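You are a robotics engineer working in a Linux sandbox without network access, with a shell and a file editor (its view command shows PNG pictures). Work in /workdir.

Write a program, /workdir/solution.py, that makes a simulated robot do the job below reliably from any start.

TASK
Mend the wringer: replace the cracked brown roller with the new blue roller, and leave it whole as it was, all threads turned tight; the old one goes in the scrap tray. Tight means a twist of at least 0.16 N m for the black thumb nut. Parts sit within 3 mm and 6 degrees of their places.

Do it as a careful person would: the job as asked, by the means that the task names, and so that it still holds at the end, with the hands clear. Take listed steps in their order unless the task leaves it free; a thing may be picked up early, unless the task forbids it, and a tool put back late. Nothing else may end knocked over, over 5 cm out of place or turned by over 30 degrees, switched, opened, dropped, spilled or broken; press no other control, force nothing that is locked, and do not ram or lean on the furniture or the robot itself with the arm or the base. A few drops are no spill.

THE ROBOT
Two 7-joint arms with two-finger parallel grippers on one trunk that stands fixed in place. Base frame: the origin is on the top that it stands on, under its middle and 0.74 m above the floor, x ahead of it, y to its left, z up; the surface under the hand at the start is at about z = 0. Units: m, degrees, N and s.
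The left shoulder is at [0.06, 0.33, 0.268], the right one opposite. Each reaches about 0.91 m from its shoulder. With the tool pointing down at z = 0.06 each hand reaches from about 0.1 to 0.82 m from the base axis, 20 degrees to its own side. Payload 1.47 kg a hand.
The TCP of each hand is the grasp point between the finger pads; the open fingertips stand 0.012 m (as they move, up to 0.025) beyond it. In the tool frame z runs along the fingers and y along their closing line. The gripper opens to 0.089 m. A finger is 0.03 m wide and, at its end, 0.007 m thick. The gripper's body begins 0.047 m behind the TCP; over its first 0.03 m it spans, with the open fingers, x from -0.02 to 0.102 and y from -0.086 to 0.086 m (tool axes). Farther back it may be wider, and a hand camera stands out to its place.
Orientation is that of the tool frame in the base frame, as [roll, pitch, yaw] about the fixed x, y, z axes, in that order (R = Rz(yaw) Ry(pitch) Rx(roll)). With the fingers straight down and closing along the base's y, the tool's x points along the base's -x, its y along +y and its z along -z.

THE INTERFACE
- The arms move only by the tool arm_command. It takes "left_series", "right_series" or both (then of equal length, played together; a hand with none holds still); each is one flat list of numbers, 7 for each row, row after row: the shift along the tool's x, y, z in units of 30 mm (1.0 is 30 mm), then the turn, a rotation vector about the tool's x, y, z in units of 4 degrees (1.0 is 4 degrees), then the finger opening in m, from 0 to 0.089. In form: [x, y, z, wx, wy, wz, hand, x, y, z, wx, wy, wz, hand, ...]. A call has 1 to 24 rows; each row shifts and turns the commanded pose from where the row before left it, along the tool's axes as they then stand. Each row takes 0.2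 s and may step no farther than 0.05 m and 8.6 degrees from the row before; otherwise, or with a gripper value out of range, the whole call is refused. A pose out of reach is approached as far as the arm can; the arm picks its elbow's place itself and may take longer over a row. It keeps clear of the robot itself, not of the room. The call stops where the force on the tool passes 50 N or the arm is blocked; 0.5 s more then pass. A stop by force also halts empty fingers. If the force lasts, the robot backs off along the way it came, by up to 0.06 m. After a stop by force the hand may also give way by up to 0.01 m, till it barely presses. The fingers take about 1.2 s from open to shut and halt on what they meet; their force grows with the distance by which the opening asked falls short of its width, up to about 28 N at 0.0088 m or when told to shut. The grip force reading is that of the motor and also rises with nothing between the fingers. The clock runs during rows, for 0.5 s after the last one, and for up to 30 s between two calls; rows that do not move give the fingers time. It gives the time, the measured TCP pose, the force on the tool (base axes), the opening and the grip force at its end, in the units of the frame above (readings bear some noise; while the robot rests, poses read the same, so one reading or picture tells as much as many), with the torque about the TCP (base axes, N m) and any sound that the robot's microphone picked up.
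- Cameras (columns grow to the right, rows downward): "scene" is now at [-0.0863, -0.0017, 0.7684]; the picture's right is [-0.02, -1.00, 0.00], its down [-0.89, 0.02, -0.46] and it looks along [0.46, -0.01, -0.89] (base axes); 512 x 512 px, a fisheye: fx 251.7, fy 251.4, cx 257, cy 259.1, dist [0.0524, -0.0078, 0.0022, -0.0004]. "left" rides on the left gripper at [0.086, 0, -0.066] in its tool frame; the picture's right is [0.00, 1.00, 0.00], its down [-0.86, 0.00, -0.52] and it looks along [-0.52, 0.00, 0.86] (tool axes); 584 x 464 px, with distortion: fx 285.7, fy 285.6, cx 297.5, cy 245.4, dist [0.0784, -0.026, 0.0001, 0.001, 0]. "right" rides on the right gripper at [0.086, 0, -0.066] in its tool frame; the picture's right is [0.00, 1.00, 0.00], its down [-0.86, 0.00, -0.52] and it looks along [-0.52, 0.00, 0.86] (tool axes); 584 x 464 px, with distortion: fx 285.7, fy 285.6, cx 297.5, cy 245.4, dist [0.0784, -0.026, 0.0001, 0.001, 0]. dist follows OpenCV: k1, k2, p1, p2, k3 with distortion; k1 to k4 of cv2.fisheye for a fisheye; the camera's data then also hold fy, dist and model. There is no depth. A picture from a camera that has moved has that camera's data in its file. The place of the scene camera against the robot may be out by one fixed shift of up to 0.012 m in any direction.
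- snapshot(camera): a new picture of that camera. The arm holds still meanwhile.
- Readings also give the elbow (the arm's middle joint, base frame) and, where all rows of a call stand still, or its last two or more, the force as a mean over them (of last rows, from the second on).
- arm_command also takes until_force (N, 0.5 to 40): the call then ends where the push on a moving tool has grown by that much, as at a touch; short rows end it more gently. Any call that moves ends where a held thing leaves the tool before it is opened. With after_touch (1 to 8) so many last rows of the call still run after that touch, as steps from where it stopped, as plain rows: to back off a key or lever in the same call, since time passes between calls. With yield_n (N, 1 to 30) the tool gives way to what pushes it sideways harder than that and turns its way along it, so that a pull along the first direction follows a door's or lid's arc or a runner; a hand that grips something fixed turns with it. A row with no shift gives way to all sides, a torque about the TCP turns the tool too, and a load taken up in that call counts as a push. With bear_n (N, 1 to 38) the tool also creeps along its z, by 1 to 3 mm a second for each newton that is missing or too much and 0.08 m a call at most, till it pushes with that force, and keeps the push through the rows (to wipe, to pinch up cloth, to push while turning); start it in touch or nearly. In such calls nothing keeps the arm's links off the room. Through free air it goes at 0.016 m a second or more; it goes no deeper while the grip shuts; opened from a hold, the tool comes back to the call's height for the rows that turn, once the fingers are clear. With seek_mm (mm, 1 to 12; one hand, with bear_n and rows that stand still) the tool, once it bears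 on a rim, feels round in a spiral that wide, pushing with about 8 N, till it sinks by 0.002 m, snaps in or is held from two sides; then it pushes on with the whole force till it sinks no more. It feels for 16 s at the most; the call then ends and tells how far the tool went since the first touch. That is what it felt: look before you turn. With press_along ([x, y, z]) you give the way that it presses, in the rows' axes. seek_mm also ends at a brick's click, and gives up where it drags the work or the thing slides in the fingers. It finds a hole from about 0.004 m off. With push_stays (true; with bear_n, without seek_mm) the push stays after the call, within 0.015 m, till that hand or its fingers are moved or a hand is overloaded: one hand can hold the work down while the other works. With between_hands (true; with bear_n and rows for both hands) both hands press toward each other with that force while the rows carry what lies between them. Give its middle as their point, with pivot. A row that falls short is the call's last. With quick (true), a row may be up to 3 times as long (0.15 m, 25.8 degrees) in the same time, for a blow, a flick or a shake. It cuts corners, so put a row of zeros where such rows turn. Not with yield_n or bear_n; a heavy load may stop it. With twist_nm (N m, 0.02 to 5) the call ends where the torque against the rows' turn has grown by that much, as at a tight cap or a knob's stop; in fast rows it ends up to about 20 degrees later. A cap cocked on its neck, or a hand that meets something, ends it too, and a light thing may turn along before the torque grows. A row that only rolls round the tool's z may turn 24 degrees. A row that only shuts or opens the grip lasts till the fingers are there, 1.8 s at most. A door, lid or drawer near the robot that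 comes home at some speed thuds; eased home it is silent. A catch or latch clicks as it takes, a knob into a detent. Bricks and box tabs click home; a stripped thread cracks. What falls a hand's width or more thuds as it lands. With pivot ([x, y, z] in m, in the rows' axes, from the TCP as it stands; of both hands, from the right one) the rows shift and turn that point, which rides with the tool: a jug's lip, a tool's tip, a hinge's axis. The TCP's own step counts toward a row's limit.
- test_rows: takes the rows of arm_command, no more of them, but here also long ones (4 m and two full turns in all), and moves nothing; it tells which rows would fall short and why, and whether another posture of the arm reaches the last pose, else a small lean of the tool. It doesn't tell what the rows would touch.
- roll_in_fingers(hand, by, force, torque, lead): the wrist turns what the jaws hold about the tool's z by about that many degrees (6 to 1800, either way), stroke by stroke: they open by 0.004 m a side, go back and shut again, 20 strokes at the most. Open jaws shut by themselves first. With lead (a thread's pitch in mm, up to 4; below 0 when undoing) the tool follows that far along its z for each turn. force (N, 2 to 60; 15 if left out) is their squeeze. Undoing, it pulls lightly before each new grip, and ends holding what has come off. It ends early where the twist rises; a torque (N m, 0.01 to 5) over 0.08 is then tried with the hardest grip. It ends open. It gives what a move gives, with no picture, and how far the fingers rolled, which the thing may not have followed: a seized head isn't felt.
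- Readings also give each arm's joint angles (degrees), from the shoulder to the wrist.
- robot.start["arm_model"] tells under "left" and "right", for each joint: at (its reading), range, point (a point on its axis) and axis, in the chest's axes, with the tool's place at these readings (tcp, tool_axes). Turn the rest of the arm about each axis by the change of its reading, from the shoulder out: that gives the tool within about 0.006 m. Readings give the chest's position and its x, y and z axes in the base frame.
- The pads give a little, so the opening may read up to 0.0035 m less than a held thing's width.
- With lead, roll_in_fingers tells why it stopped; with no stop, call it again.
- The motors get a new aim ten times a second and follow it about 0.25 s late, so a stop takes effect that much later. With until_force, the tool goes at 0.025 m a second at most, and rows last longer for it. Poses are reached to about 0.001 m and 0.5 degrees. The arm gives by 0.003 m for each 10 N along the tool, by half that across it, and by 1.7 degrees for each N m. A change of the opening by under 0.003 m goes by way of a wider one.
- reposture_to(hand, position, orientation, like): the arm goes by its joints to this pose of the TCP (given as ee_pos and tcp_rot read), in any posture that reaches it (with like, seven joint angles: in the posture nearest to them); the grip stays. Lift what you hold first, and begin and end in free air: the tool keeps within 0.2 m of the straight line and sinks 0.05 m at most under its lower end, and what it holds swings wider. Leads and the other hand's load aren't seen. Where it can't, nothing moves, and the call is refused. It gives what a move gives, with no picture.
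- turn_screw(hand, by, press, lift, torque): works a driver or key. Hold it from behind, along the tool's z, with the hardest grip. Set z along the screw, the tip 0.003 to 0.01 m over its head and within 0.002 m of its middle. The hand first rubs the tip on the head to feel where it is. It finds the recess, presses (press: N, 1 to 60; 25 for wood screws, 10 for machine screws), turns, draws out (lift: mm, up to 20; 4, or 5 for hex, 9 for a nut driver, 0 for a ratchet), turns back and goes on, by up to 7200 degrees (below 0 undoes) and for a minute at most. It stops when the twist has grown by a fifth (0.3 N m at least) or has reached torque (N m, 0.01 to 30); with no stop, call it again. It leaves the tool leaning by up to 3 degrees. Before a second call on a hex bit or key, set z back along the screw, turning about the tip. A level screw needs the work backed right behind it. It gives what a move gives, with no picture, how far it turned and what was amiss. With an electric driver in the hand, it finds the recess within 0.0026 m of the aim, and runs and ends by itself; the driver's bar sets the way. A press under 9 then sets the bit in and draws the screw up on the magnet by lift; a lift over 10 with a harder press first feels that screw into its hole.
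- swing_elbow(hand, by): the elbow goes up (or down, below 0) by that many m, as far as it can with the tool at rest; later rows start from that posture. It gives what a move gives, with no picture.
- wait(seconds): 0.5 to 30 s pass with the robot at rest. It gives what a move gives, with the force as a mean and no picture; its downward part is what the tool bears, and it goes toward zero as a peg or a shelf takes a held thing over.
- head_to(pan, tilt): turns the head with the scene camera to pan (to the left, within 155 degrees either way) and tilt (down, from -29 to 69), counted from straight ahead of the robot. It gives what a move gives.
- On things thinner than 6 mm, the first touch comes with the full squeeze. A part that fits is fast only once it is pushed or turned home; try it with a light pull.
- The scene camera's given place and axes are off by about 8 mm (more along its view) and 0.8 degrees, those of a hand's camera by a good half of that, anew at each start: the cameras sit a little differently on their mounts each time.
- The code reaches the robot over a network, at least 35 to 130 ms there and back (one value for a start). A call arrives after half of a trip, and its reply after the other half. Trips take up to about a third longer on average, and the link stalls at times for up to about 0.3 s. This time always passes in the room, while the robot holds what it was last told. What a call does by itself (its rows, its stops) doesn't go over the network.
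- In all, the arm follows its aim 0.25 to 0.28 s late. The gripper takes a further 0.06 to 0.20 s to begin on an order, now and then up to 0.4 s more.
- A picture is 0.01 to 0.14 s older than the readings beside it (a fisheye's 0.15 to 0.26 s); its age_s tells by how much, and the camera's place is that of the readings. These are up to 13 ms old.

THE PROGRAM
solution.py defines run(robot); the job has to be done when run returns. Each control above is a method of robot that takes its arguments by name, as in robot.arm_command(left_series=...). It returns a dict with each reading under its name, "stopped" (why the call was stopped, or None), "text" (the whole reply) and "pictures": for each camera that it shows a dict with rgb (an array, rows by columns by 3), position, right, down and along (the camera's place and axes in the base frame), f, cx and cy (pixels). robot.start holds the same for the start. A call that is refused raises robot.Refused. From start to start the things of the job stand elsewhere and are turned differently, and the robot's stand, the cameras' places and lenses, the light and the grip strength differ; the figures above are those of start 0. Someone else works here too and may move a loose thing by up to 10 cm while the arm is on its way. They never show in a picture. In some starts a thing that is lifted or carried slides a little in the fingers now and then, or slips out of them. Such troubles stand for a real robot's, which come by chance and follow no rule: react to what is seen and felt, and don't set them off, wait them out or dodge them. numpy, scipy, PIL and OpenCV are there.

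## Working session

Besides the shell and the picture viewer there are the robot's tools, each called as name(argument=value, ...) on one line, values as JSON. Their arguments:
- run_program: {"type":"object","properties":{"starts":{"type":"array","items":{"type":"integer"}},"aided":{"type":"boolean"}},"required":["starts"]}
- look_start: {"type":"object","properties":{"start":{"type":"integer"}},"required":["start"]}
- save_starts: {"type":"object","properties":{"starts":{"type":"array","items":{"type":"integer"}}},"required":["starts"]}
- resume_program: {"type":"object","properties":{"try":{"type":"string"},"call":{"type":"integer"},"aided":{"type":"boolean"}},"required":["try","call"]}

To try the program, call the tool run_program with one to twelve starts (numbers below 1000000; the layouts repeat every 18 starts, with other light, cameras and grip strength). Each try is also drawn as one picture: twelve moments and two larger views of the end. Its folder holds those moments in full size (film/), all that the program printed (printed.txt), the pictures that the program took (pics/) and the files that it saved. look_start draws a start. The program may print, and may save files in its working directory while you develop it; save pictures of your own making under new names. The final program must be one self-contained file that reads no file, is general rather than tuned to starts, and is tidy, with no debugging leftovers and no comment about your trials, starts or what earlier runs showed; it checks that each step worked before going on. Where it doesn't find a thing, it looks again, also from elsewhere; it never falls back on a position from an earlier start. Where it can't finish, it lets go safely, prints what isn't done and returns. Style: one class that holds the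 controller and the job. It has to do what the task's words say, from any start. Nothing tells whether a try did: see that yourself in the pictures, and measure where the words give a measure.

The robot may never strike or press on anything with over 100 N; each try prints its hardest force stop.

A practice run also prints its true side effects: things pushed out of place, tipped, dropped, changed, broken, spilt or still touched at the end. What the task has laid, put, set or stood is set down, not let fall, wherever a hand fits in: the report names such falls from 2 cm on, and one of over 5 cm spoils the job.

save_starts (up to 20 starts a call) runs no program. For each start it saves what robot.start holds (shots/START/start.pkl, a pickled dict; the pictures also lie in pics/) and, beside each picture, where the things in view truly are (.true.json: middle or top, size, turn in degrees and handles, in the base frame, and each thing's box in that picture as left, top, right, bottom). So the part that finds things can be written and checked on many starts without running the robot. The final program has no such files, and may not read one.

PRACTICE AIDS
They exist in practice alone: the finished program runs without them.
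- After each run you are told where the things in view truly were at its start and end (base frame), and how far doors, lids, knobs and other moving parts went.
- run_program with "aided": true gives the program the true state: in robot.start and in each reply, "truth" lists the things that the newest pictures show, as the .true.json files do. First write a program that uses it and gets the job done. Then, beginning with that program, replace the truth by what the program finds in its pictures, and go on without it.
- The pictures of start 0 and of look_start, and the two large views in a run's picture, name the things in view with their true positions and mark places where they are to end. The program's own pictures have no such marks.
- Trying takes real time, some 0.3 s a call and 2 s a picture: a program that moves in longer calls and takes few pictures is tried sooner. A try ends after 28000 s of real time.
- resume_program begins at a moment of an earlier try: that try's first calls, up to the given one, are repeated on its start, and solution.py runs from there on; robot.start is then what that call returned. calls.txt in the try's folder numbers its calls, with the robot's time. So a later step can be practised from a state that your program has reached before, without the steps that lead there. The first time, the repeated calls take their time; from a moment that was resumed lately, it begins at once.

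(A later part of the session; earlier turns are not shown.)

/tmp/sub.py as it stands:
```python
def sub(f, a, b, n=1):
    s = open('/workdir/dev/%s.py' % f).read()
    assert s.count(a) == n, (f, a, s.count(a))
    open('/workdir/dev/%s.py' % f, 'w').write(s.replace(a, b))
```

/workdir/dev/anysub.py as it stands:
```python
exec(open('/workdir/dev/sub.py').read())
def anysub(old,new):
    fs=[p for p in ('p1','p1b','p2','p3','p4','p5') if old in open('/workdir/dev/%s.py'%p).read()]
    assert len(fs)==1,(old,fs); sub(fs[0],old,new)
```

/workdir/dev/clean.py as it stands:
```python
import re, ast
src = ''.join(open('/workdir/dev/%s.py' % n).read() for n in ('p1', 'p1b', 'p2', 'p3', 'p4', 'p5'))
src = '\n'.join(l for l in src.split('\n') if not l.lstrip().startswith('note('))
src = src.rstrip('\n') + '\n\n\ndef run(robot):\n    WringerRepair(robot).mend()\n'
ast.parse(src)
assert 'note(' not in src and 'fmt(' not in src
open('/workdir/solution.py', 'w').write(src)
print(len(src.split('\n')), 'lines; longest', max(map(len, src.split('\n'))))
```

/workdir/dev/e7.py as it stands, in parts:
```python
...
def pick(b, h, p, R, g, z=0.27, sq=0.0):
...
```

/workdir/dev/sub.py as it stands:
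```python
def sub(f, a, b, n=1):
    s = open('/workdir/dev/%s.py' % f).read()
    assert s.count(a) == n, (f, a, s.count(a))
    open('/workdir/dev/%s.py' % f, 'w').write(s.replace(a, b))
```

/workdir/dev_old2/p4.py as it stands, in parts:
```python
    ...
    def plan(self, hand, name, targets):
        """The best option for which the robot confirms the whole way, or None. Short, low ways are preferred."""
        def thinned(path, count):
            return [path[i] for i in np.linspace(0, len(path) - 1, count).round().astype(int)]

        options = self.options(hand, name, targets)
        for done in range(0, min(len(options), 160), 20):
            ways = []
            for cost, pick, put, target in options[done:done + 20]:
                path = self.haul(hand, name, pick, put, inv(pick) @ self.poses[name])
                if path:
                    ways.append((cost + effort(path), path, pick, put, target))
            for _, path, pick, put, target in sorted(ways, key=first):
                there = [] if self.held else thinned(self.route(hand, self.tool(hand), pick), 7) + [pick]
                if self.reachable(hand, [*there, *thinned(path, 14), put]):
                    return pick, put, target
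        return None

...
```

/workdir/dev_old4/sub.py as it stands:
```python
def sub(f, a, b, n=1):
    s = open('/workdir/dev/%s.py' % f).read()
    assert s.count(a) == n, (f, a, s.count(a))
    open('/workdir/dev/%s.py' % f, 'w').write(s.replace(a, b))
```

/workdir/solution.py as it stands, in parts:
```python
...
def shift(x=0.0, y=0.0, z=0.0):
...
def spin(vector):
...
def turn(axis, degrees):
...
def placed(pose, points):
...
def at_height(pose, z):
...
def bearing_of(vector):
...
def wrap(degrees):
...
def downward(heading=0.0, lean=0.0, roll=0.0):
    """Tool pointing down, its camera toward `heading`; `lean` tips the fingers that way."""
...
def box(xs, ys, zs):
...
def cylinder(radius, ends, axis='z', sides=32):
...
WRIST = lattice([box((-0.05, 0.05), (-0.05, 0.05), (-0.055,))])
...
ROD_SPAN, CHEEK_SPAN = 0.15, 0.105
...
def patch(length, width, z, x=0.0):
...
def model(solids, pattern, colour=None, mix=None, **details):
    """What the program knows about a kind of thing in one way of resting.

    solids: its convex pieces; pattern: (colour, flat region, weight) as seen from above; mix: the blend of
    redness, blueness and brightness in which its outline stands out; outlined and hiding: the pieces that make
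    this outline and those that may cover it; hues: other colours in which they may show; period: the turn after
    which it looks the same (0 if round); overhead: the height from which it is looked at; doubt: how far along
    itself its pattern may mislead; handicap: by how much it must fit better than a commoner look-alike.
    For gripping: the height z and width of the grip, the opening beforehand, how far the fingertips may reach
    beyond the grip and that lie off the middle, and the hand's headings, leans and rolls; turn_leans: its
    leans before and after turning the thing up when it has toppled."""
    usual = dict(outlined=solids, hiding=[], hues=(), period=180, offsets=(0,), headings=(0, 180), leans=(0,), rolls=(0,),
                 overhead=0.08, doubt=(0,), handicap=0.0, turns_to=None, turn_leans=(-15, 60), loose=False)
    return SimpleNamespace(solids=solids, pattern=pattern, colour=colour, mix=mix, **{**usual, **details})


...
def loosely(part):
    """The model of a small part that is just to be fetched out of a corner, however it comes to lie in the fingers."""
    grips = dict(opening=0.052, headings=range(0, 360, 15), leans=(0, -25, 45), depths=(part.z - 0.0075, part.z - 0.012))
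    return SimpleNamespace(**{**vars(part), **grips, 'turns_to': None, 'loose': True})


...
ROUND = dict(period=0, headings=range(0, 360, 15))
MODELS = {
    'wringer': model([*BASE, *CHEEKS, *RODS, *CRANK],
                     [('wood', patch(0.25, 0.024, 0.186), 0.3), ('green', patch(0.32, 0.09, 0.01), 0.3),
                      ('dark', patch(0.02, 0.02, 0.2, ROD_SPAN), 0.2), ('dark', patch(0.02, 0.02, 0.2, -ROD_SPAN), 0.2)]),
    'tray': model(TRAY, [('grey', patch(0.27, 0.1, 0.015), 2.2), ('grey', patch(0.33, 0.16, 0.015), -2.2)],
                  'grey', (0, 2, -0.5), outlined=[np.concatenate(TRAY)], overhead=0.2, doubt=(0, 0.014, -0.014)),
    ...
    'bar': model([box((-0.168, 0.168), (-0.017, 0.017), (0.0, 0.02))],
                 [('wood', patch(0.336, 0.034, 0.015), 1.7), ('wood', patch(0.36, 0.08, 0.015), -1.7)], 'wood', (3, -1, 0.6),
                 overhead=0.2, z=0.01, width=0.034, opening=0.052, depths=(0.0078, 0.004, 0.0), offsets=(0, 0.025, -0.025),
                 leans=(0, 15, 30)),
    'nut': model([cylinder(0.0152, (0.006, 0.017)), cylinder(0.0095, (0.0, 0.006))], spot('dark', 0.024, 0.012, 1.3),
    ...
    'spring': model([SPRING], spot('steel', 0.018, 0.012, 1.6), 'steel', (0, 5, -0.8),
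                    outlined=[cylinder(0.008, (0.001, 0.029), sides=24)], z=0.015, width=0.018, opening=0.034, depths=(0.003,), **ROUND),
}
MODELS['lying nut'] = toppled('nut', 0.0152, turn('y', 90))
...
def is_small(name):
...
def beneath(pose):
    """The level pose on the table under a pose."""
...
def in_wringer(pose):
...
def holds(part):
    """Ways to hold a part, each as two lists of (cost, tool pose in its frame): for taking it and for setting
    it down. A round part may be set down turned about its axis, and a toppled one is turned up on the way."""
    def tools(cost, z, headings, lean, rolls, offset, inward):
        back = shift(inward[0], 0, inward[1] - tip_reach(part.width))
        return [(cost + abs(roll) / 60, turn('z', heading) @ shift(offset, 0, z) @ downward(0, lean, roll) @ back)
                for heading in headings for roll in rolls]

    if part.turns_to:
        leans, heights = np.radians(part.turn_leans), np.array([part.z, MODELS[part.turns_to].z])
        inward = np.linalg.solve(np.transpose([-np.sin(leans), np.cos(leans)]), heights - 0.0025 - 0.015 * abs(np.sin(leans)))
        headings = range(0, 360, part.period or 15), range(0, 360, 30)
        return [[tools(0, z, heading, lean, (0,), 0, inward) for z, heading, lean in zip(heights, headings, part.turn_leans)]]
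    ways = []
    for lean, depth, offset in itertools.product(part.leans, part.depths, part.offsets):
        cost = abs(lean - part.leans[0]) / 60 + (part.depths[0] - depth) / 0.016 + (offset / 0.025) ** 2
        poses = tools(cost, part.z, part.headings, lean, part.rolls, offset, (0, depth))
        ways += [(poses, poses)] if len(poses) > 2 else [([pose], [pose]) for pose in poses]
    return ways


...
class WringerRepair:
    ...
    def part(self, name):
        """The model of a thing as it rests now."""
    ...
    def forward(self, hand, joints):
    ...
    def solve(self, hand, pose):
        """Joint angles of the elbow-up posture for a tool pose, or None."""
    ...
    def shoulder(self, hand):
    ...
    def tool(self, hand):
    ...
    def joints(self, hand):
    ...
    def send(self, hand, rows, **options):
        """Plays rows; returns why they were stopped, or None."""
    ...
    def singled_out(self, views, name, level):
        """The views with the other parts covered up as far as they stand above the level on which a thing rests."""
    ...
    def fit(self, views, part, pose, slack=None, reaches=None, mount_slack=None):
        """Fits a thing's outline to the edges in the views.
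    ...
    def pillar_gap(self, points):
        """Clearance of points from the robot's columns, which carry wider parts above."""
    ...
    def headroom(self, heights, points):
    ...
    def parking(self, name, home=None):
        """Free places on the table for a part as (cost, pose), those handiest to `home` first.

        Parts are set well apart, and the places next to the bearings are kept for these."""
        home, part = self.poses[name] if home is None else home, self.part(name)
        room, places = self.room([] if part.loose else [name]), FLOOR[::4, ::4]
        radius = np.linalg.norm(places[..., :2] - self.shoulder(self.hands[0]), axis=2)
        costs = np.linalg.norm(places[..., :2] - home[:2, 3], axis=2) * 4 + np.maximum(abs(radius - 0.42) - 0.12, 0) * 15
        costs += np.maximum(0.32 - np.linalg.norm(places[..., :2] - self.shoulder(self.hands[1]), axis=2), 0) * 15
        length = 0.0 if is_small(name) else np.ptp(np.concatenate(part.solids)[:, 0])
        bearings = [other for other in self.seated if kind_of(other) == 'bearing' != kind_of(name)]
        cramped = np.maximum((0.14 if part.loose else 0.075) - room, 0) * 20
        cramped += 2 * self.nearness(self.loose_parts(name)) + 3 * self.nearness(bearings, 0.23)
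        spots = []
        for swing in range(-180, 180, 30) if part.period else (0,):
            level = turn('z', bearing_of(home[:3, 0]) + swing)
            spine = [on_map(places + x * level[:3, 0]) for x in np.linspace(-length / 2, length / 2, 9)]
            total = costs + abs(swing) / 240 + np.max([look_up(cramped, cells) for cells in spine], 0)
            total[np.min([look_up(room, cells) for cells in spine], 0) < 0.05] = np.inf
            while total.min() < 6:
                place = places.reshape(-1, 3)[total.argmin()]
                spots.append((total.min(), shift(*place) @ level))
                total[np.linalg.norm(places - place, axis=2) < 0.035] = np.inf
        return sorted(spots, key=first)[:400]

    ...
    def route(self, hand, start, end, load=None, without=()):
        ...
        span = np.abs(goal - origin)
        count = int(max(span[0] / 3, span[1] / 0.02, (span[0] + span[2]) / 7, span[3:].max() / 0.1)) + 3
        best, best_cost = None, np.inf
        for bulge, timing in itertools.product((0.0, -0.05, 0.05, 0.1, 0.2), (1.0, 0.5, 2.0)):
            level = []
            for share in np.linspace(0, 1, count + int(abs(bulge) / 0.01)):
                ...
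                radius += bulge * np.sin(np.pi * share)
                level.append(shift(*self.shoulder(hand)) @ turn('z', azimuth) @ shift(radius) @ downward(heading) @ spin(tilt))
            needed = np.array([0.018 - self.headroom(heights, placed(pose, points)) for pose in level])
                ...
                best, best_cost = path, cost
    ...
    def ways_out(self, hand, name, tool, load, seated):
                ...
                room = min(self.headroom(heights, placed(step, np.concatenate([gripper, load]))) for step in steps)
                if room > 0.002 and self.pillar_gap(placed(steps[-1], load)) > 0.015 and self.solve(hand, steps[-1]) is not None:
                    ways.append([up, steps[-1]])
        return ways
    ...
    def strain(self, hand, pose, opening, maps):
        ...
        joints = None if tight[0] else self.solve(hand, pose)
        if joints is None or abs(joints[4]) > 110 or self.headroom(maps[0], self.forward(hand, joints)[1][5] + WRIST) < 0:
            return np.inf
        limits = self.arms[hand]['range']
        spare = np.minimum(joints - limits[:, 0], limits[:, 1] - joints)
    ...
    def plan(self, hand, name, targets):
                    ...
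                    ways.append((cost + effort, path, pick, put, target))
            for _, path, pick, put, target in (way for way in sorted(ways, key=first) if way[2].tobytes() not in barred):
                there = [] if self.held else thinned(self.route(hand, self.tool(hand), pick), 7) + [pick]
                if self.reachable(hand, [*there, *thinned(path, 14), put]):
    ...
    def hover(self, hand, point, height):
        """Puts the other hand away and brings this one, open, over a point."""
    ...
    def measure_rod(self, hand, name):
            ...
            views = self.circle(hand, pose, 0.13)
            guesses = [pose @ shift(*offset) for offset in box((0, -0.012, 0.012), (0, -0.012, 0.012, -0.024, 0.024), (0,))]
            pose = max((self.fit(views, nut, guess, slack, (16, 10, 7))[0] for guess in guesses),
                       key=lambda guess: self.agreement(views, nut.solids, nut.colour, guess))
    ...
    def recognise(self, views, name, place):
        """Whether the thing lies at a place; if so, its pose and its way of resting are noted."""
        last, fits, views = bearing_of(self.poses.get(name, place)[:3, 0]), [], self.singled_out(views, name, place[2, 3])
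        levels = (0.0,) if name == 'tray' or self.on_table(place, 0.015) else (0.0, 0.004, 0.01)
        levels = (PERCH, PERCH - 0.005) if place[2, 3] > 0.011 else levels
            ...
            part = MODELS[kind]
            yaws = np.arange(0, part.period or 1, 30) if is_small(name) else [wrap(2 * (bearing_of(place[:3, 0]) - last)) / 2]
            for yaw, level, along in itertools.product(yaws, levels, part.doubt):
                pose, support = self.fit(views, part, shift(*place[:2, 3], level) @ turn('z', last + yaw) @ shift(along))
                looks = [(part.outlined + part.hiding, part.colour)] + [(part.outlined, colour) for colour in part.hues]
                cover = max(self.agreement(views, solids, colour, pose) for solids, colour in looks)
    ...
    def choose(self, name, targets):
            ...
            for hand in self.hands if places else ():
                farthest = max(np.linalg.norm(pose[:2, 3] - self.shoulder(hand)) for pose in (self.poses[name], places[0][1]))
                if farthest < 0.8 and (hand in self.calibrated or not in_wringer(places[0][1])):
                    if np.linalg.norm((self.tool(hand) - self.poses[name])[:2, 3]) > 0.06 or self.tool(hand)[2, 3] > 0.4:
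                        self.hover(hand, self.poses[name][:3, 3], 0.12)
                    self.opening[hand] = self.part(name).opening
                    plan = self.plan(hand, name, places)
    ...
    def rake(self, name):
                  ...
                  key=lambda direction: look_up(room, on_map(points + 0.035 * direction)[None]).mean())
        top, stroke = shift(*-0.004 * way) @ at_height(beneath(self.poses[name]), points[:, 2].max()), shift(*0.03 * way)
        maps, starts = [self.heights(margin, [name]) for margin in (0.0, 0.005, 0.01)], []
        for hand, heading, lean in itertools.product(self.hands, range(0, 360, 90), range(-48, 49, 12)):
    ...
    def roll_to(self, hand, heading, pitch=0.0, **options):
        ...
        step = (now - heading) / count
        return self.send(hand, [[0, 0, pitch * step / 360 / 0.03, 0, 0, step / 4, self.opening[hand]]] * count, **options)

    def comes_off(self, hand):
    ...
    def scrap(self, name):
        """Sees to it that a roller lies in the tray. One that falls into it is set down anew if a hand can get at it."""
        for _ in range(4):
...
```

```bash
cd /workdir && mkdir -p dev_old8 && cp dev/p*.py dev_old8/ && cp solution.py /tmp/before.py && python3 - <<'E'
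exec(open('/workdir/dev/anysub.py').read())
anysub("""    usual = dict(outlined=solids, hiding=[], hues=(), period=180, offsets=(0,), headings=(0, 180), leans=(0,), rolls=(0,),
                 overhead=0.08, doubt=(0,), handicap=0.0, turns_to=None, turn_leans=(-15, 60), loose=False)""",
"""    usual = dict(outlined=solids, hiding=[], hues=(), period=180, overhead=0.08, doubt=(0,), handicap=0.0, offsets=(0,),
                 headings=(0, 180), leans=(0,), rolls=(0,), turns_to=None, turn_leans=(-15, 60), loose=False)""")
anysub("""    grips = dict(opening=0.052, headings=range(0, 360, 15), leans=(0, -25, 45), depths=(part.z - 0.0075, part.z - 0.012))
""","""    depths = part.z - 0.0075, part.z - 0.012
    grips = dict(opening=0.052, headings=range(0, 360, 15), leans=(0, -25, 45), depths=depths)
""")
anysub("""                      ('dark', patch(0.02, 0.02, 0.2, ROD_SPAN), 0.2), ('dark', patch(0.02, 0.02, 0.2, -ROD_SPAN), 0.2)]),""",
"""                      *(('dark', patch(0.02, 0.02, 0.2, x), 0.2) for x in (ROD_SPAN, -ROD_SPAN))]),""")
anysub("""                 [('wood', patch(0.336, 0.034, 0.015), 1.7), ('wood', patch(0.36, 0.08, 0.015), -1.7)], 'wood', (3, -1, 0.6),
                 overhead=0.2, z=0.01, width=0.034, opening=0.052, depths=(0.0078, 0.004, 0.0), offsets=(0, 0.025, -0.025),
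                 leans=(0, 15, 30)),""",
"""                 [('wood', patch(0.336, 0.034, 0.015), 1.7), ('wood', patch(0.36, 0.08, 0.015), -1.7)],
                 'wood', (3, -1, 0.6), overhead=0.2, z=0.01, width=0.034, opening=0.052, depths=(0.0078, 0.004, 0.0),
                 offsets=(0, 0.025, -0.025), leans=(0, 15, 30)),""")
anysub("""                    outlined=[cylinder(0.008, (0.001, 0.029), sides=24)], z=0.015, width=0.018, opening=0.034, depths=(0.003,), **ROUND),""",
"""                    outlined=[cylinder(0.008, (0.001, 0.029), sides=24)],
                    z=0.015, width=0.018, opening=0.034, depths=(0.003,), **ROUND),""")
anysub("""        inward = np.linalg.solve(np.transpose([-np.sin(leans), np.cos(leans)]), heights - 0.0025 - 0.015 * abs(np.sin(leans)))
        headings = range(0, 360, part.period or 15), range(0, 360, 30)
        return [[tools(0, z, heading, lean, (0,), 0, inward) for z, heading, lean in zip(heights, headings, part.turn_leans)]]""",
"""        reaches = heights - 0.0025 - 0.015 * abs(np.sin(leans))
        inward = np.linalg.solve(np.transpose([-np.sin(leans), np.cos(leans)]), reaches)
        stages = zip(heights, (range(0, 360, part.period or 15), range(0, 360, 30)), part.turn_leans)
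        return [[tools(0, z, headings, lean, (0,), 0, inward) for z, headings, lean in stages]]""")
anysub("""        costs = np.linalg.norm(places[..., :2] - home[:2, 3], axis=2) * 4 + np.maximum(abs(radius - 0.42) - 0.12, 0) * 15
""","""        costs = np.linalg.norm(places[..., :2] - home[:2, 3], axis=2) * 4
        costs += np.maximum(abs(radius - 0.42) - 0.12, 0) * 15
""")
anysub("""                level.append(shift(*self.shoulder(hand)) @ turn('z', azimuth) @ shift(radius) @ downward(heading) @ spin(tilt))""",
"""                place = shift(*self.shoulder(hand)) @ turn('z', azimuth) @ shift(radius)
                level.append(place @ downward(heading) @ spin(tilt))""")
anysub("""                if room > 0.002 and self.pillar_gap(placed(steps[-1], load)) > 0.015 and self.solve(hand, steps[-1]) is not None:
                    ways.append([up, steps[-1]])""",
"""                free = room > 0.002 and self.pillar_gap(placed(steps[-1], load)) > 0.015
                if free and self.solve(hand, steps[-1]) is not None:
                    ways.append([up, steps[-1]])""")
anysub("""        if joints is None or abs(joints[4]) > 110 or self.headroom(maps[0], self.forward(hand, joints)[1][5] + WRIST) < 0:
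            return np.inf
""","""        if joints is None or abs(joints[4]) > 110:
            return np.inf
        if self.headroom(maps[0], self.forward(hand, joints)[1][5] + WRIST) < 0:
            return np.inf
""")
anysub("""            for _, path, pick, put, target in (way for way in sorted(ways, key=first) if way[2].tobytes() not in barred):
""","""            for _, path, pick, put, target in sorted(ways, key=first):
                if pick.tobytes() in barred:
                    continue
""")
anysub("""            guesses = [pose @ shift(*offset) for offset in box((0, -0.012, 0.012), (0, -0.012, 0.012, -0.024, 0.024), (0,))]
""","""            guesses = [pose @ shift(x, y) for x in (0, -0.012, 0.012) for y in (0, -0.012, 0.012, -0.024, 0.024)]
""")
anysub("""        last, fits, views = bearing_of(self.poses.get(name, place)[:3, 0]), [], self.singled_out(views, name, place[2, 3])
""","""        last, fits = bearing_of(self.poses.get(name, place)[:3, 0]), []
        turned, views = wrap(2 * (bearing_of(place[:3, 0]) - last)) / 2, self.singled_out(views, name, place[2, 3])
""")
anysub("""if is_small(name) else [wrap(2 * (bearing_of(place[:3, 0]) - last)) / 2]""","""if is_small(name) else [turned]""")
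anysub("""                pose, support = self.fit(views, part, shift(*place[:2, 3], level) @ turn('z', last + yaw) @ shift(along))
""","""                guess = shift(*place[:2, 3], level) @ turn('z', last + yaw) @ shift(along)
                pose, support = self.fit(views, part, guess)
""")
anysub("""                farthest = max(np.linalg.norm(pose[:2, 3] - self.shoulder(hand)) for pose in (self.poses[name], places[0][1]))
                if farthest < 0.8 and (hand in self.calibrated or not in_wringer(places[0][1])):
                    if np.linalg.norm((self.tool(hand) - self.poses[name])[:2, 3]) > 0.06 or self.tool(hand)[2, 3] > 0.4:
                        self.hover(hand, self.poses[name][:3, 3], 0.12)
""","""                here, source, goal = self.tool(hand), self.poses[name], places[0][1]
                farthest = max(np.linalg.norm(pose[:2, 3] - self.shoulder(hand)) for pose in (source, goal))
                if farthest < 0.8 and (hand in self.calibrated or not in_wringer(goal)):
                    if np.linalg.norm((here - source)[:2, 3]) > 0.06 or here[2, 3] > 0.4:
                        self.hover(hand, source[:3, 3], 0.12)
""")
anysub("""        top, stroke = shift(*-0.004 * way) @ at_height(beneath(self.poses[name]), points[:, 2].max()), shift(*0.03 * way)
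""","""        top = shift(*-0.004 * way) @ at_height(beneath(self.poses[name]), points[:, 2].max())
        stroke = shift(*0.03 * way)
""")
anysub("""        return self.send(hand, [[0, 0, pitch * step / 360 / 0.03, 0, 0, step / 4, self.opening[hand]]] * count, **options)
""","""        row = [0, 0, pitch * step / 360 / 0.03, 0, 0, step / 4, self.opening[hand]]
        return self.send(hand, [row] * count, **options)
""")
anysub('''        """Sees to it that a roller lies in the tray. One that falls into it is set down anew if a hand can get at it."""''',
'''        """Sees to it that a roller lies in the tray. One that falls in is set down anew if a hand can get at it."""''')
E
python3 dev/clean.py; diff /tmp/before.py solution.py | head -150; python3 - <<'E'
import importlib.util, numpy as np
def load(p,n):
    s=importlib.util.spec_from_file_location(n,p); m=importlib.util.module_from_spec(s); s.loader.exec_module(m); return m
a=load('/tmp/before.py','a'); b=load('/workdir/solution.py','b')
for k in a.MODELS:
    A,B=a.MODELS[k],b.MODELS[k]
    assert vars(A).keys()==vars(B).keys()
    assert all(repr(getattr(A,x))==repr(getattr(B,x)) for x in vars(A)),k
    if hasattr(A,'width'):
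        assert repr(a.holds(A))==repr(b.holds(B)),k
        if a.is_small(k): assert repr(a.holds(a.loosely(A)))==repr(b.holds(b.loosely(B)))
print('same')
E
```

```text
1593 lines; longest 120
159,160c159,160
<     usual = dict(outlined=solids, hiding=[], hues=(), period=180, offsets=(0,), headings=(0, 180), leans=(0,), rolls=(0,),
<                  overhead=0.08, doubt=(0,), handicap=0.0, turns_to=None, turn_leans=(-15, 60), loose=False)
---
>     usual = dict(outlined=solids, hiding=[], hues=(), period=180, overhead=0.08, doubt=(0,), handicap=0.0, offsets=(0,),
>                  headings=(0, 180), leans=(0,), rolls=(0,), turns_to=None, turn_leans=(-15, 60), loose=False)
174c174,175
<     grips = dict(opening=0.052, headings=range(0, 360, 15), leans=(0, -25, 45), depths=(part.z - 0.0075, part.z - 0.012))
---
>     depths = part.z - 0.0075, part.z - 0.012
>     grips = dict(opening=0.052, headings=range(0, 360, 15), leans=(0, -25, 45), depths=depths)
189c190
<                       ('dark', patch(0.02, 0.02, 0.2, ROD_SPAN), 0.2), ('dark', patch(0.02, 0.02, 0.2, -ROD_SPAN), 0.2)]),
---
>                       *(('dark', patch(0.02, 0.02, 0.2, x), 0.2) for x in (ROD_SPAN, -ROD_SPAN))]),
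196,198c197,199
<                  [('wood', patch(0.336, 0.034, 0.015), 1.7), ('wood', patch(0.36, 0.08, 0.015), -1.7)], 'wood', (3, -1, 0.6),
<                  overhead=0.2, z=0.01, width=0.034, opening=0.052, depths=(0.0078, 0.004, 0.0), offsets=(0, 0.025, -0.025),
<                  leans=(0, 15, 30)),
---
>                  [('wood', patch(0.336, 0.034, 0.015), 1.7), ('wood', patch(0.36, 0.08, 0.015), -1.7)],
>                  'wood', (3, -1, 0.6), overhead=0.2, z=0.01, width=0.034, opening=0.052, depths=(0.0078, 0.004, 0.0),
>                  offsets=(0, 0.025, -0.025), leans=(0, 15, 30)),
207c208,209
<                     outlined=[cylinder(0.008, (0.001, 0.029), sides=24)], z=0.015, width=0.018, opening=0.034, depths=(0.003,), **ROUND),
---
>                     outlined=[cylinder(0.008, (0.001, 0.029), sides=24)],
>                     z=0.015, width=0.018, opening=0.034, depths=(0.003,), **ROUND),
252,254c254,257
<         inward = np.linalg.solve(np.transpose([-np.sin(leans), np.cos(leans)]), heights - 0.0025 - 0.015 * abs(np.sin(leans)))
<         headings = range(0, 360, part.period or 15), range(0, 360, 30)
<         return [[tools(0, z, heading, lean, (0,), 0, inward) for z, heading, lean in zip(heights, headings, part.turn_leans)]]
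---
>         reaches = heights - 0.0025 - 0.015 * abs(np.sin(leans))
>         inward = np.linalg.solve(np.transpose([-np.sin(leans), np.cos(leans)]), reaches)
>         stages = zip(heights, (range(0, 360, part.period or 15), range(0, 360, 30)), part.turn_leans)
>         return [[tools(0, z, headings, lean, (0,), 0, inward) for z, headings, lean in stages]]
772c775,776
<         costs = np.linalg.norm(places[..., :2] - home[:2, 3], axis=2) * 4 + np.maximum(abs(radius - 0.42) - 0.12, 0) * 15
---
>         costs = np.linalg.norm(places[..., :2] - home[:2, 3], axis=2) * 4
>         costs += np.maximum(abs(radius - 0.42) - 0.12, 0) * 15
823c827,828
<                 level.append(shift(*self.shoulder(hand)) @ turn('z', azimuth) @ shift(radius) @ downward(heading) @ spin(tilt))
---
>                 place = shift(*self.shoulder(hand)) @ turn('z', azimuth) @ shift(radius)
>                 level.append(place @ downward(heading) @ spin(tilt))
843c848,849
<                 if room > 0.002 and self.pillar_gap(placed(steps[-1], load)) > 0.015 and self.solve(hand, steps[-1]) is not None:
---
>                 free = room > 0.002 and self.pillar_gap(placed(steps[-1], load)) > 0.015
>                 if free and self.solve(hand, steps[-1]) is not None:
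871c877,879
<         if joints is None or abs(joints[4]) > 110 or self.headroom(maps[0], self.forward(hand, joints)[1][5] + WRIST) < 0:
---
>         if joints is None or abs(joints[4]) > 110:
>             return np.inf
>         if self.headroom(maps[0], self.forward(hand, joints)[1][5] + WRIST) < 0:
919c927,929
<             for _, path, pick, put, target in (way for way in sorted(ways, key=first) if way[2].tobytes() not in barred):
---
>             for _, path, pick, put, target in sorted(ways, key=first):
>                 if pick.tobytes() in barred:
>                     continue
1058c1068
<             guesses = [pose @ shift(*offset) for offset in box((0, -0.012, 0.012), (0, -0.012, 0.012, -0.024, 0.024), (0,))]
---
>             guesses = [pose @ shift(x, y) for x in (0, -0.012, 0.012) for y in (0, -0.012, 0.012, -0.024, 0.024)]
1086c1096,1097
<         last, fits, views = bearing_of(self.poses.get(name, place)[:3, 0]), [], self.singled_out(views, name, place[2, 3])
---
>         last, fits = bearing_of(self.poses.get(name, place)[:3, 0]), []
>         turned, views = wrap(2 * (bearing_of(place[:3, 0]) - last)) / 2, self.singled_out(views, name, place[2, 3])
1091c1102
<             yaws = np.arange(0, part.period or 1, 30) if is_small(name) else [wrap(2 * (bearing_of(place[:3, 0]) - last)) / 2]
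---
>             yaws = np.arange(0, part.period or 1, 30) if is_small(name) else [turned]
1093c1104,1105
<                 pose, support = self.fit(views, part, shift(*place[:2, 3], level) @ turn('z', last + yaw) @ shift(along))
---
>                 guess = shift(*place[:2, 3], level) @ turn('z', last + yaw) @ shift(along)
>                 pose, support = self.fit(views, part, guess)
1182,1185c1194,1198
<                 farthest = max(np.linalg.norm(pose[:2, 3] - self.shoulder(hand)) for pose in (self.poses[name], places[0][1]))
<                 if farthest < 0.8 and (hand in self.calibrated or not in_wringer(places[0][1])):
<                     if np.linalg.norm((self.tool(hand) - self.poses[name])[:2, 3]) > 0.06 or self.tool(hand)[2, 3] > 0.4:
<                         self.hover(hand, self.poses[name][:3, 3], 0.12)
---
>                 here, source, goal = self.tool(hand), self.poses[name], places[0][1]
>                 farthest = max(np.linalg.norm(pose[:2, 3] - self.shoulder(hand)) for pose in (source, goal))
>                 if farthest < 0.8 and (hand in self.calibrated or not in_wringer(goal)):
>                     if np.linalg.norm((here - source)[:2, 3]) > 0.06 or here[2, 3] > 0.4:
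>                         self.hover(hand, source[:3, 3], 0.12)
1197c1210,1211
<         top, stroke = shift(*-0.004 * way) @ at_height(beneath(self.poses[name]), points[:, 2].max()), shift(*0.03 * way)
---
>         top = shift(*-0.004 * way) @ at_height(beneath(self.poses[name]), points[:, 2].max())
>         stroke = shift(*0.03 * way)
1415c1429,1430
<         return self.send(hand, [[0, 0, pitch * step / 360 / 0.03, 0, 0, step / 4, self.opening[hand]]] * count, **options)
---
>         row = [0, 0, pitch * step / 360 / 0.03, 0, 0, step / 4, self.opening[hand]]
>         return self.send(hand, [row] * count, **options)
1516c1531
<         """Sees to it that a roller lies in the tray. One that falls into it is set down anew if a hand can get at it."""
---
>         """Sees to it that a roller lies in the tray. One that falls in is set down anew if a hand can get at it."""
same
```

run_program(starts=[360,361,362,363,364,365,366,367,368,369,370,371], aided=false)

```text
start 360: the program ran to its end; ended at 1701 s after 808 calls; force stops 0; side effects: none; picture: runs/032_start360/film.png
truly, at the start (base frame, m): white geared roller middle [0.294, -0.03, 0.062], turned -90.0 degrees; blue roller middle [0.194, 0.176, 0.02], turned 169.0 degrees; pressure bar middle [0.294, -0.03, 0.176], turned -90.0 degrees; bronze bearing middle [0.295, 0.075, 0.129], turned -90.0 degrees; bronze bearing middle [0.295, -0.135, 0.129], turned -90.0 degrees; black thumb nut middle [0.295, 0.12, 0.195], turned -90.0 degrees; black thumb nut middle [0.295, -0.18, 0.195], turned -90.0 degrees; cracked brown roller middle [0.294, -0.03, 0.102], turned -90.0 degrees; wringer scrap top [0.365, -0.38, 0.004], turned -90.0 degrees; leaflet middle [0.659, -0.044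, 0.133], turned -103.0 degrees; scrap tray middle [0.365, -0.38, 0.015], turned -90.0 degrees
truly, at the end (base frame, m): white geared roller middle [0.294, -0.03, 0.062], turned -90.0 degrees; blue roller middle [0.295, -0.03, 0.102], turned 90.0 degrees; pressure bar middle [0.295, -0.029, 0.176], turned -90.0 degrees; black thumb nut middle [0.295, 0.12, 0.195], turned 25.0 degrees; black thumb nut middle [0.295, -0.18, 0.195], turned 54.0 degrees; cracked brown roller middle [0.365, -0.38, 0.024], turned -1.0 degrees; wringer scrap top [0.365, -0.38, 0.004], turned -90.0 degrees; scrap tray middle [0.365, -0.38, 0.015], turned -90.0 degrees

start 361: the program ran to its end; ended at 1378 s after 707 calls; force stops 0; side effects: none; picture: runs/032_start361/film.png
truly, at the start (base frame, m): white geared roller middle [0.195, 0.32, 0.062], turned -90.0 degrees; blue roller middle [0.057, 0.507, 0.02], turned -67.0 degrees; pressure bar middle [0.194, 0.32, 0.176], turned -90.0 degrees; bronze bearing middle [0.195, 0.425, 0.129], turned -90.0 degrees; pressure spring middle [0.195, 0.425, 0.151], turned -90.0 degrees; black thumb nut middle [0.195, 0.47, 0.195], turned -90.0 degrees; black thumb nut middle [0.195, 0.17, 0.195], turned -90.0 degrees; cracked brown roller middle [0.195, 0.32, 0.102], turned -90.0 degrees; wringer scrap top [0.265, -0.03, 0.004], turned -90.0 degrees; scrap tray middle [0.265, -0.03, 0.015], turned -90.0 degrees
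truly, at the end (base frame, m): white geared roller middle [0.195, 0.32, 0.062], turned -90.0 degrees; blue roller middle [0.195, 0.319, 0.102], turned -90.0 degrees; pressure bar middle [0.195, 0.319, 0.176], turned -90.0 degrees; bronze bearing middle [0.194, 0.214, 0.129], turned -90.0 degrees; pressure spring middle [0.194, 0.214, 0.151], turned -90.0 degrees; black thumb nut middle [0.195, 0.47, 0.195], turned 21.0 degrees; black thumb nut middle [0.195, 0.17, 0.195], turned 54.0 degrees; cracked brown roller middle [0.264, -0.031, 0.024], turned 180.0 degrees; wringer scrap top [0.265, -0.03, 0.004], turned -90.0 degrees; leaflet middle [0.486, 0.383, 0.133], turned -69.0 degrees

start 362: the program ran to its end; ended at 1275 s after 637 calls; force stops 0; side effects: none; picture: runs/032_start362/film.png
truly, at the start (base frame, m): white geared roller middle [0.294, 0.32, 0.062], turned -90.0 degrees; blue roller middle [0.077, 0.508, 0.02], turned 122.0 degrees; pressure bar middle [0.294, 0.32, 0.176], turned -90.0 degrees; bronze bearing middle [0.295, 0.425, 0.129], turned -90.0 degrees; pressure spring middle [0.295, 0.425, 0.151], turned -90.0 degrees; bronze bearing middle [0.295, 0.215, 0.129], turned -90.0 degrees; black thumb nut middle [0.295, 0.47, 0.195], turned -90.0 degrees; black thumb nut middle [0.295, 0.17, 0.195], turned -90.0 degrees; cracked brown roller middle [0.294, 0.32, 0.102], turned -90.0 degrees; wringer scrap top [0.365, -0.03, 0.004], turned -90.0 degrees
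truly, at the end (base frame, m): white geared roller middle [0.294, 0.32, 0.062], turned -90.0 degrees; blue roller middle [0.295, 0.319, 0.102], turned 90.0 degrees; pressure bar middle [0.295, 0.32, 0.176], turned -90.0 degrees; bronze bearing middle [0.295, 0.425, 0.129], turned -90.0 degrees; bronze bearing middle [0.296, 0.214, 0.129], turned -90.0 degrees; pressure spring middle [0.297, 0.215, 0.151], turned -89.0 degrees; black thumb nut middle [0.295, 0.47, 0.195], turned 26.0 degrees; black thumb nut middle [0.295, 0.17, 0.195], turned 154.0 degrees; cracked brown roller middle [0.365, -0.028, 0.024], turned -180.0 degrees; wringer scrap top [0.365, -0.03, 0.004], turned -90.0 degrees

start 363: the program ran to its end; ended at 2240 s after 985 calls; force stops 0; side effects: none; picture: runs/032_start363/film.png
truly, at the start (base frame, m): white geared roller middle [0.294, -0.03, 0.062], turned -90.0 degrees; blue roller middle [0.248, 0.195, 0.02], turned 175.0 degrees; pressure bar middle [0.294, -0.03, 0.176], turned -90.0 degrees; black thumb nut middle [0.295, 0.12, 0.195], turned -90.0 degrees; black thumb nut middle [0.295, -0.18, 0.195], turned -90.0 degrees; cracked brown roller middle [0.294, -0.03, 0.102], turned -90.0 degrees; wringer scrap top [0.365, -0.38, 0.004], turned -90.0 degrees; leaflet middle [0.637, -0.028, 0.133], turned -105.0 degrees
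truly, at the end (base frame, m): white geared roller middle [0.295, -0.03, 0.062], turned -90.0 degrees; blue roller middle [0.295, -0.03, 0.102], turned 90.0 degrees; pressure bar middle [0.296, -0.031, 0.176], turned -90.0 degrees; black thumb nut middle [0.295, 0.12, 0.195], turned 133.0 degrees; black thumb nut middle [0.295, -0.18, 0.195], turned -170.0 degrees; cracked brown roller middle [0.364, -0.377, 0.024], turned 0.0 degrees; wringer scrap top [0.365, -0.38, 0.004], turned -90.0 degrees; scrap tray middle [0.365, -0.38, 0.015], turned -90.0 degrees

start 364: the program ran to its end; ended at 1627 s after 726 calls; force stops 0; side effects: none; picture: runs/032_start364/film.png
truly, at the start (base frame, m): white geared roller middle [0.244, 0.02, 0.062], turned -90.0 degrees; blue roller middle [0.257, 0.21, 0.02], turned -179.0 degrees; pressure bar middle [0.244, 0.02, 0.176], turned -90.0 degrees; black thumb nut middle [0.245, 0.17, 0.195], turned -90.0 degrees; black thumb nut middle [0.245, -0.13, 0.195], turned -90.0 degrees; cracked brown roller middle [0.244, 0.02, 0.102], turned -90.0 degrees; wringer scrap top [0.315, -0.33, 0.004], turned -90.0 degrees; scrap tray middle [0.315, -0.33, 0.015], turned -90.0 degrees; leaflet middle [0.642, -0.019, 0.133], turned -83.0 degrees
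truly, at the end (base frame, m): white geared roller middle [0.245, 0.02, 0.062], turned -90.0 degrees; blue roller middle [0.244, 0.02, 0.102], turned -90.0 degrees; pressure bar middle [0.245, 0.02, 0.176], turned 90.0 degrees; black thumb nut middle [0.245, 0.17, 0.195], turned 30.0 degrees; black thumb nut middle [0.245, -0.13, 0.195], turned -36.0 degrees; cracked brown roller middle [0.314, -0.328, 0.024], turned 179.0 degrees; wringer scrap top [0.315, -0.33, 0.004], turned -90.0 degrees

start 365: the program ran to its end; ended at 1381 s after 661 calls; force stops 0; side effects: none; picture: runs/032_start365/film.png
truly, at the start (base frame, m): white geared roller middle [0.294, 0.02, 0.062], turned -90.0 degrees; blue roller middle [0.12, 0.221, 0.02], turned -4.0 degrees; pressure bar middle [0.294, 0.02, 0.176], turned -90.0 degrees; black thumb nut middle [0.295, 0.17, 0.195], turned -90.0 degrees; black thumb nut middle [0.295, -0.13, 0.195], turned -90.0 degrees; cracked brown roller middle [0.294, 0.02, 0.102], turned -90.0 degrees; wringer scrap top [0.365, -0.33, 0.004], turned -90.0 degrees; leaflet middle [0.569, -0.018, 0.133], turned -97.0 degrees; scrap tray middle [0.365, -0.33, 0.015], turned -90.0 degrees
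truly, at the end (base frame, m): white geared roller middle [0.295, 0.02, 0.062], turned -90.0 degrees; blue roller middle [0.295, 0.02, 0.102], turned 90.0 degrees; pressure bar middle [0.295, 0.02, 0.176], turned -90.0 degrees; black thumb nut middle [0.295, 0.17, 0.195], turned 40.0 degrees; black thumb nut middle [0.295, -0.13, 0.195], turned 169.0 degrees; cracked brown roller middle [0.366, -0.327, 0.024], turned 0.0 degrees; wringer scrap top [0.365, -0.33, 0.004], turned -90.0 degrees

start 366: the program ran to its end; ended at 1276 s after 622 calls; force stops 0; side effects: none; picture: runs/032_start366/film.png
truly, at the start (base frame, m): white geared roller middle [0.294, 0.02, 0.062], turned -90.0 degrees; blue roller middle [0.162, 0.163, 0.02], turned -105.0 degrees; pressure bar middle [0.294, 0.02, 0.176], turned -90.0 degrees; black thumb nut middle [0.295, 0.17, 0.195], turned -90.0 degrees; black thumb nut middle [0.295, -0.13, 0.195], turned -90.0 degrees; cracked brown roller middle [0.294, 0.02, 0.102], turned -90.0 degrees; wringer scrap top [0.365, -0.33, 0.004], turned -90.0 degrees; leaflet middle [0.648, -0.002, 0.133], turned -89.0 degrees
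truly, at the end (base frame, m): white geared roller middle [0.295, 0.02, 0.062], turned -90.0 degrees; blue roller middle [0.295, 0.021, 0.102], turned -90.0 degrees; pressure bar middle [0.295, 0.021, 0.176], turned -90.0 degrees; bronze bearing middle [0.295, -0.086, 0.129], turned -90.0 degrees; black thumb nut middle [0.295, 0.17, 0.195], turned 133.0 degrees; black thumb nut middle [0.295, -0.13, 0.195], turned -33.0 degrees; cracked brown roller middle [0.364, -0.328, 0.024], turned 180.0 degrees; wringer scrap top [0.365, -0.33, 0.004], turned -90.0 degrees

start 367: the program ran to its end; ended at 1313 s after 623 calls; force stops 0; side effects: none; picture: runs/032_start367/film.png
truly, at the start (base frame, m): white geared roller middle [0.244, 0.07, 0.062], turned -90.0 degrees; blue roller middle [0.426, 0.204, 0.02], turned -72.0 degrees; pressure bar middle [0.244, 0.07, 0.176], turned -90.0 degrees; bronze bearing middle [0.245, 0.175, 0.129], turned -90.0 degrees; black thumb nut middle [0.245, 0.22, 0.195], turned -90.0 degrees; black thumb nut middle [0.245, -0.08, 0.195], turned -90.0 degrees; cracked brown roller middle [0.244, 0.07, 0.102], turned -90.0 degrees; wringer scrap top [0.315, -0.28, 0.004], turned -90.0 degrees; scrap tray middle [0.315, -0.28, 0.015], turned -90.0 degrees; leaflet middle [0.634, 0.011, 0.133], turned -97.0 degrees
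truly, at the end (base frame, m): white geared roller middle [0.244, 0.07, 0.062], turned -90.0 degrees; blue roller middle [0.245, 0.07, 0.102], turned -90.0 degrees; pressure bar middle [0.245, 0.07, 0.176], turned -90.0 degrees; black thumb nut middle [0.245, 0.22, 0.195], turned 10.0 degrees; black thumb nut middle [0.245, -0.08, 0.195], turned -34.0 degrees; cracked brown roller middle [0.314, -0.28, 0.024], turned 0.0 degrees; wringer scrap top [0.315, -0.28, 0.004], turned -90.0 degrees

start 368: the program ran to its end; ended at 1311 s after 625 calls; force stops 0; side effects: none; picture: runs/032_start368/film.png
truly, at the start (base frame, m): white geared roller middle [0.294, 0.32, 0.062], turned -90.0 degrees; blue roller middle [0.113, 0.499, 0.02], turned -48.0 degrees; pressure bar middle [0.294, 0.32, 0.176], turned -90.0 degrees; bronze bearing middle [0.295, 0.425, 0.129], turned -90.0 degrees; bronze bearing middle [0.295, 0.215, 0.129], turned -90.0 degrees; black thumb nut middle [0.295, 0.47, 0.195], turned -90.0 degrees; black thumb nut middle [0.295, 0.17, 0.195], turned -90.0 degrees; cracked brown roller middle [0.294, 0.32, 0.102], turned -90.0 degrees; wringer scrap top [0.365, -0.03, 0.004], turned -90.0 degrees
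truly, at the end (base frame, m): white geared roller middle [0.294, 0.32, 0.062], turned -90.0 degrees; blue roller middle [0.295, 0.32, 0.102], turned -90.0 degrees; pressure bar middle [0.296, 0.319, 0.176], turned -90.0 degrees; bronze bearing middle [0.295, 0.426, 0.129], turned 90.0 degrees; bronze bearing middle [0.295, 0.214, 0.129], turned 90.0 degrees; pressure spring middle [0.295, 0.214, 0.151], turned 90.0 degrees; black thumb nut middle [0.295, 0.47, 0.195], turned 26.0 degrees; black thumb nut middle [0.295, 0.17, 0.195], turned 8.0 degrees; cracked brown roller middle [0.365, -0.029, 0.024], turned 179.0 degrees; wringer scrap top [0.365, -0.03, 0.004], turned -90.0 degrees

start 369: the program ran to its end; ended at 1295 s after 627 calls; force stops 0; side effects: none; picture: runs/032_start369/film.png
truly, at the start (base frame, m): white geared roller middle [0.294, 0.32, 0.062], turned -90.0 degrees; pressure bar middle [0.294, 0.32, 0.176], turned -90.0 degrees; black thumb nut middle [0.295, 0.47, 0.195], turned -90.0 degrees; black thumb nut middle [0.295, 0.17, 0.195], turned -90.0 degrees; cracked brown roller middle [0.294, 0.32, 0.102], turned -90.0 degrees; wringer scrap top [0.365, -0.03, 0.004], turned -90.0 degrees
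truly, at the end (base frame, m): white geared roller middle [0.295, 0.32, 0.062], turned -90.0 degrees; blue roller middle [0.294, 0.32, 0.102], turned 90.0 degrees; pressure bar middle [0.295, 0.32, 0.176], turned -90.0 degrees; bronze bearing middle [0.295, 0.425, 0.129], turned 90.0 degrees; bronze bearing middle [0.296, 0.215, 0.129], turned -90.0 degrees; pressure spring middle [0.296, 0.215, 0.151], turned -90.0 degrees; black thumb nut middle [0.295, 0.47, 0.195], turned 27.0 degrees; black thumb nut middle [0.295, 0.17, 0.195], turned 25.0 degrees; cracked brown roller middle [0.364, -0.029, 0.024], turned 180.0 degrees; wringer scrap top [0.365, -0.03, 0.004], turned -90.0 degrees

start 370: the program ran to its end; ended at 1516 s after 777 calls; force stops 0; side effects: none; picture: runs/032_start370/film.png
truly, at the start (base frame, m): white geared roller middle [0.195, 0.32, 0.062], turned -90.0 degrees; blue roller middle [0.063, 0.631, 0.02], turned -57.0 degrees; pressure bar middle [0.194, 0.32, 0.176], turned -90.0 degrees; bronze bearing middle [0.195, 0.425, 0.129], turned -90.0 degrees; pressure spring middle [0.195, 0.425, 0.151], turned -90.0 degrees; black thumb nut middle [0.195, 0.47, 0.195], turned -90.0 degrees; black thumb nut middle [0.195, 0.17, 0.195], turned -90.0 degrees; cracked brown roller middle [0.195, 0.32, 0.102], turned -90.0 degrees; wringer scrap top [0.265, -0.03, 0.004], turned -90.0 degrees; leaflet middle [0.57, 0.275, 0.133], turned -85.0 degrees; scrap tray middle [0.265, -0.03, 0.015], turned -90.0 degrees
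truly, at the end (base frame, m): white geared roller middle [0.195, 0.32, 0.062], turned -90.0 degrees; blue roller middle [0.195, 0.319, 0.102], turned -90.0 degrees; pressure bar middle [0.195, 0.319, 0.176], turned -90.0 degrees; bronze bearing middle [0.195, 0.214, 0.129], turned -90.0 degrees; pressure spring middle [0.196, 0.214, 0.151], turned -90.0 degrees; black thumb nut middle [0.195, 0.47, 0.195], turned -50.0 degrees; black thumb nut middle [0.195, 0.17, 0.195], turned -3.0 degrees; cracked brown roller middle [0.265, -0.032, 0.024], turned 180.0 degrees; wringer scrap top [0.265, -0.03, 0.004], turned -90.0 degrees

start 371: the program ran to its end; ended at 1396 s after 620 calls; force stops 0; side effects: none; picture: runs/032_start371/film.png
truly, at the start (base frame, m): white geared roller middle [0.294, 0.22, 0.062], turned -90.0 degrees; blue roller middle [0.206, 0.481, 0.02], turned 136.0 degrees; pressure bar middle [0.294, 0.22, 0.176], turned -90.0 degrees; black thumb nut middle [0.295, 0.37, 0.195], turned -90.0 degrees; black thumb nut middle [0.295, 0.07, 0.195], turned -90.0 degrees; cracked brown roller middle [0.294, 0.22, 0.102], turned -90.0 degrees; wringer scrap top [0.365, -0.13, 0.004], turned -90.0 degrees; scrap tray middle [0.365, -0.13, 0.015], turned -90.0 degrees
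truly, at the end (base frame, m): white geared roller middle [0.294, 0.22, 0.062], turned -90.0 degrees; blue roller middle [0.296, 0.22, 0.102], turned 90.0 degrees; pressure bar middle [0.295, 0.22, 0.176], turned -90.0 degrees; bronze bearing middle [0.295, 0.325, 0.129], turned -90.0 degrees; bronze bearing middle [0.294, 0.114, 0.129], turned -90.0 degrees; pressure spring middle [0.293, 0.114, 0.151], turned -90.0 degrees; black thumb nut middle [0.295, 0.37, 0.195], turned 31.0 degrees; black thumb nut middle [0.295, 0.07, 0.195], turned -100.0 degrees; cracked brown roller middle [0.367, -0.131, 0.024], turned 180.0 degrees; wringer scrap top [0.365, -0.13, 0.004], turned -90.0 degrees
```

```bash
cd /workdir; mkdir -p final && cp solution.py final/solution_032.py; for d in runs/032_*; do echo "== $d: $(cat $d/printed.txt | head -3 | cut -c1-200)"; done; ls runs/032_start360; cat dev/pics.py; tail -5 runs/032_start360/calls.txt | cut -c1-250
```

```text
== runs/032_start360: 
== runs/032_start361: 
== runs/032_start362: 
== runs/032_start363: 
== runs/032_start364: 
== runs/032_start365: 
== runs/032_start366: 
== runs/032_start367: 
== runs/032_start368: 
== runs/032_start369: 
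== runs/032_start370: 
== runs/032_start371: 
calls.txt
film
film.png
pics
printed.txt
solution.py
import sys,glob,cv2
sys.path.insert(0,'/workdir/dev')
from snaps import sheet
d,cols,sc=sys.argv[1],int(sys.argv[2]),float(sys.argv[3]); ims=[]
for n in sys.argv[4:]:
    f=glob.glob('%s/pics/%03d_*.png'%(d,int(n)))[0]; im=cv2.imread(f)[:,:,::-1].copy(); cv2.putText(im,f.split('/')[-1][:-4],(5,25),0,0.8,(255,0,0),2); ims.append(im)
sheet(ims,cols,sc)
804 1694.0 s arm_command
805 1694.0 s snapshot
806 1697.0 s arm_command
807 1699.0 s reposture_to
808 1700.5 s arm_command
```

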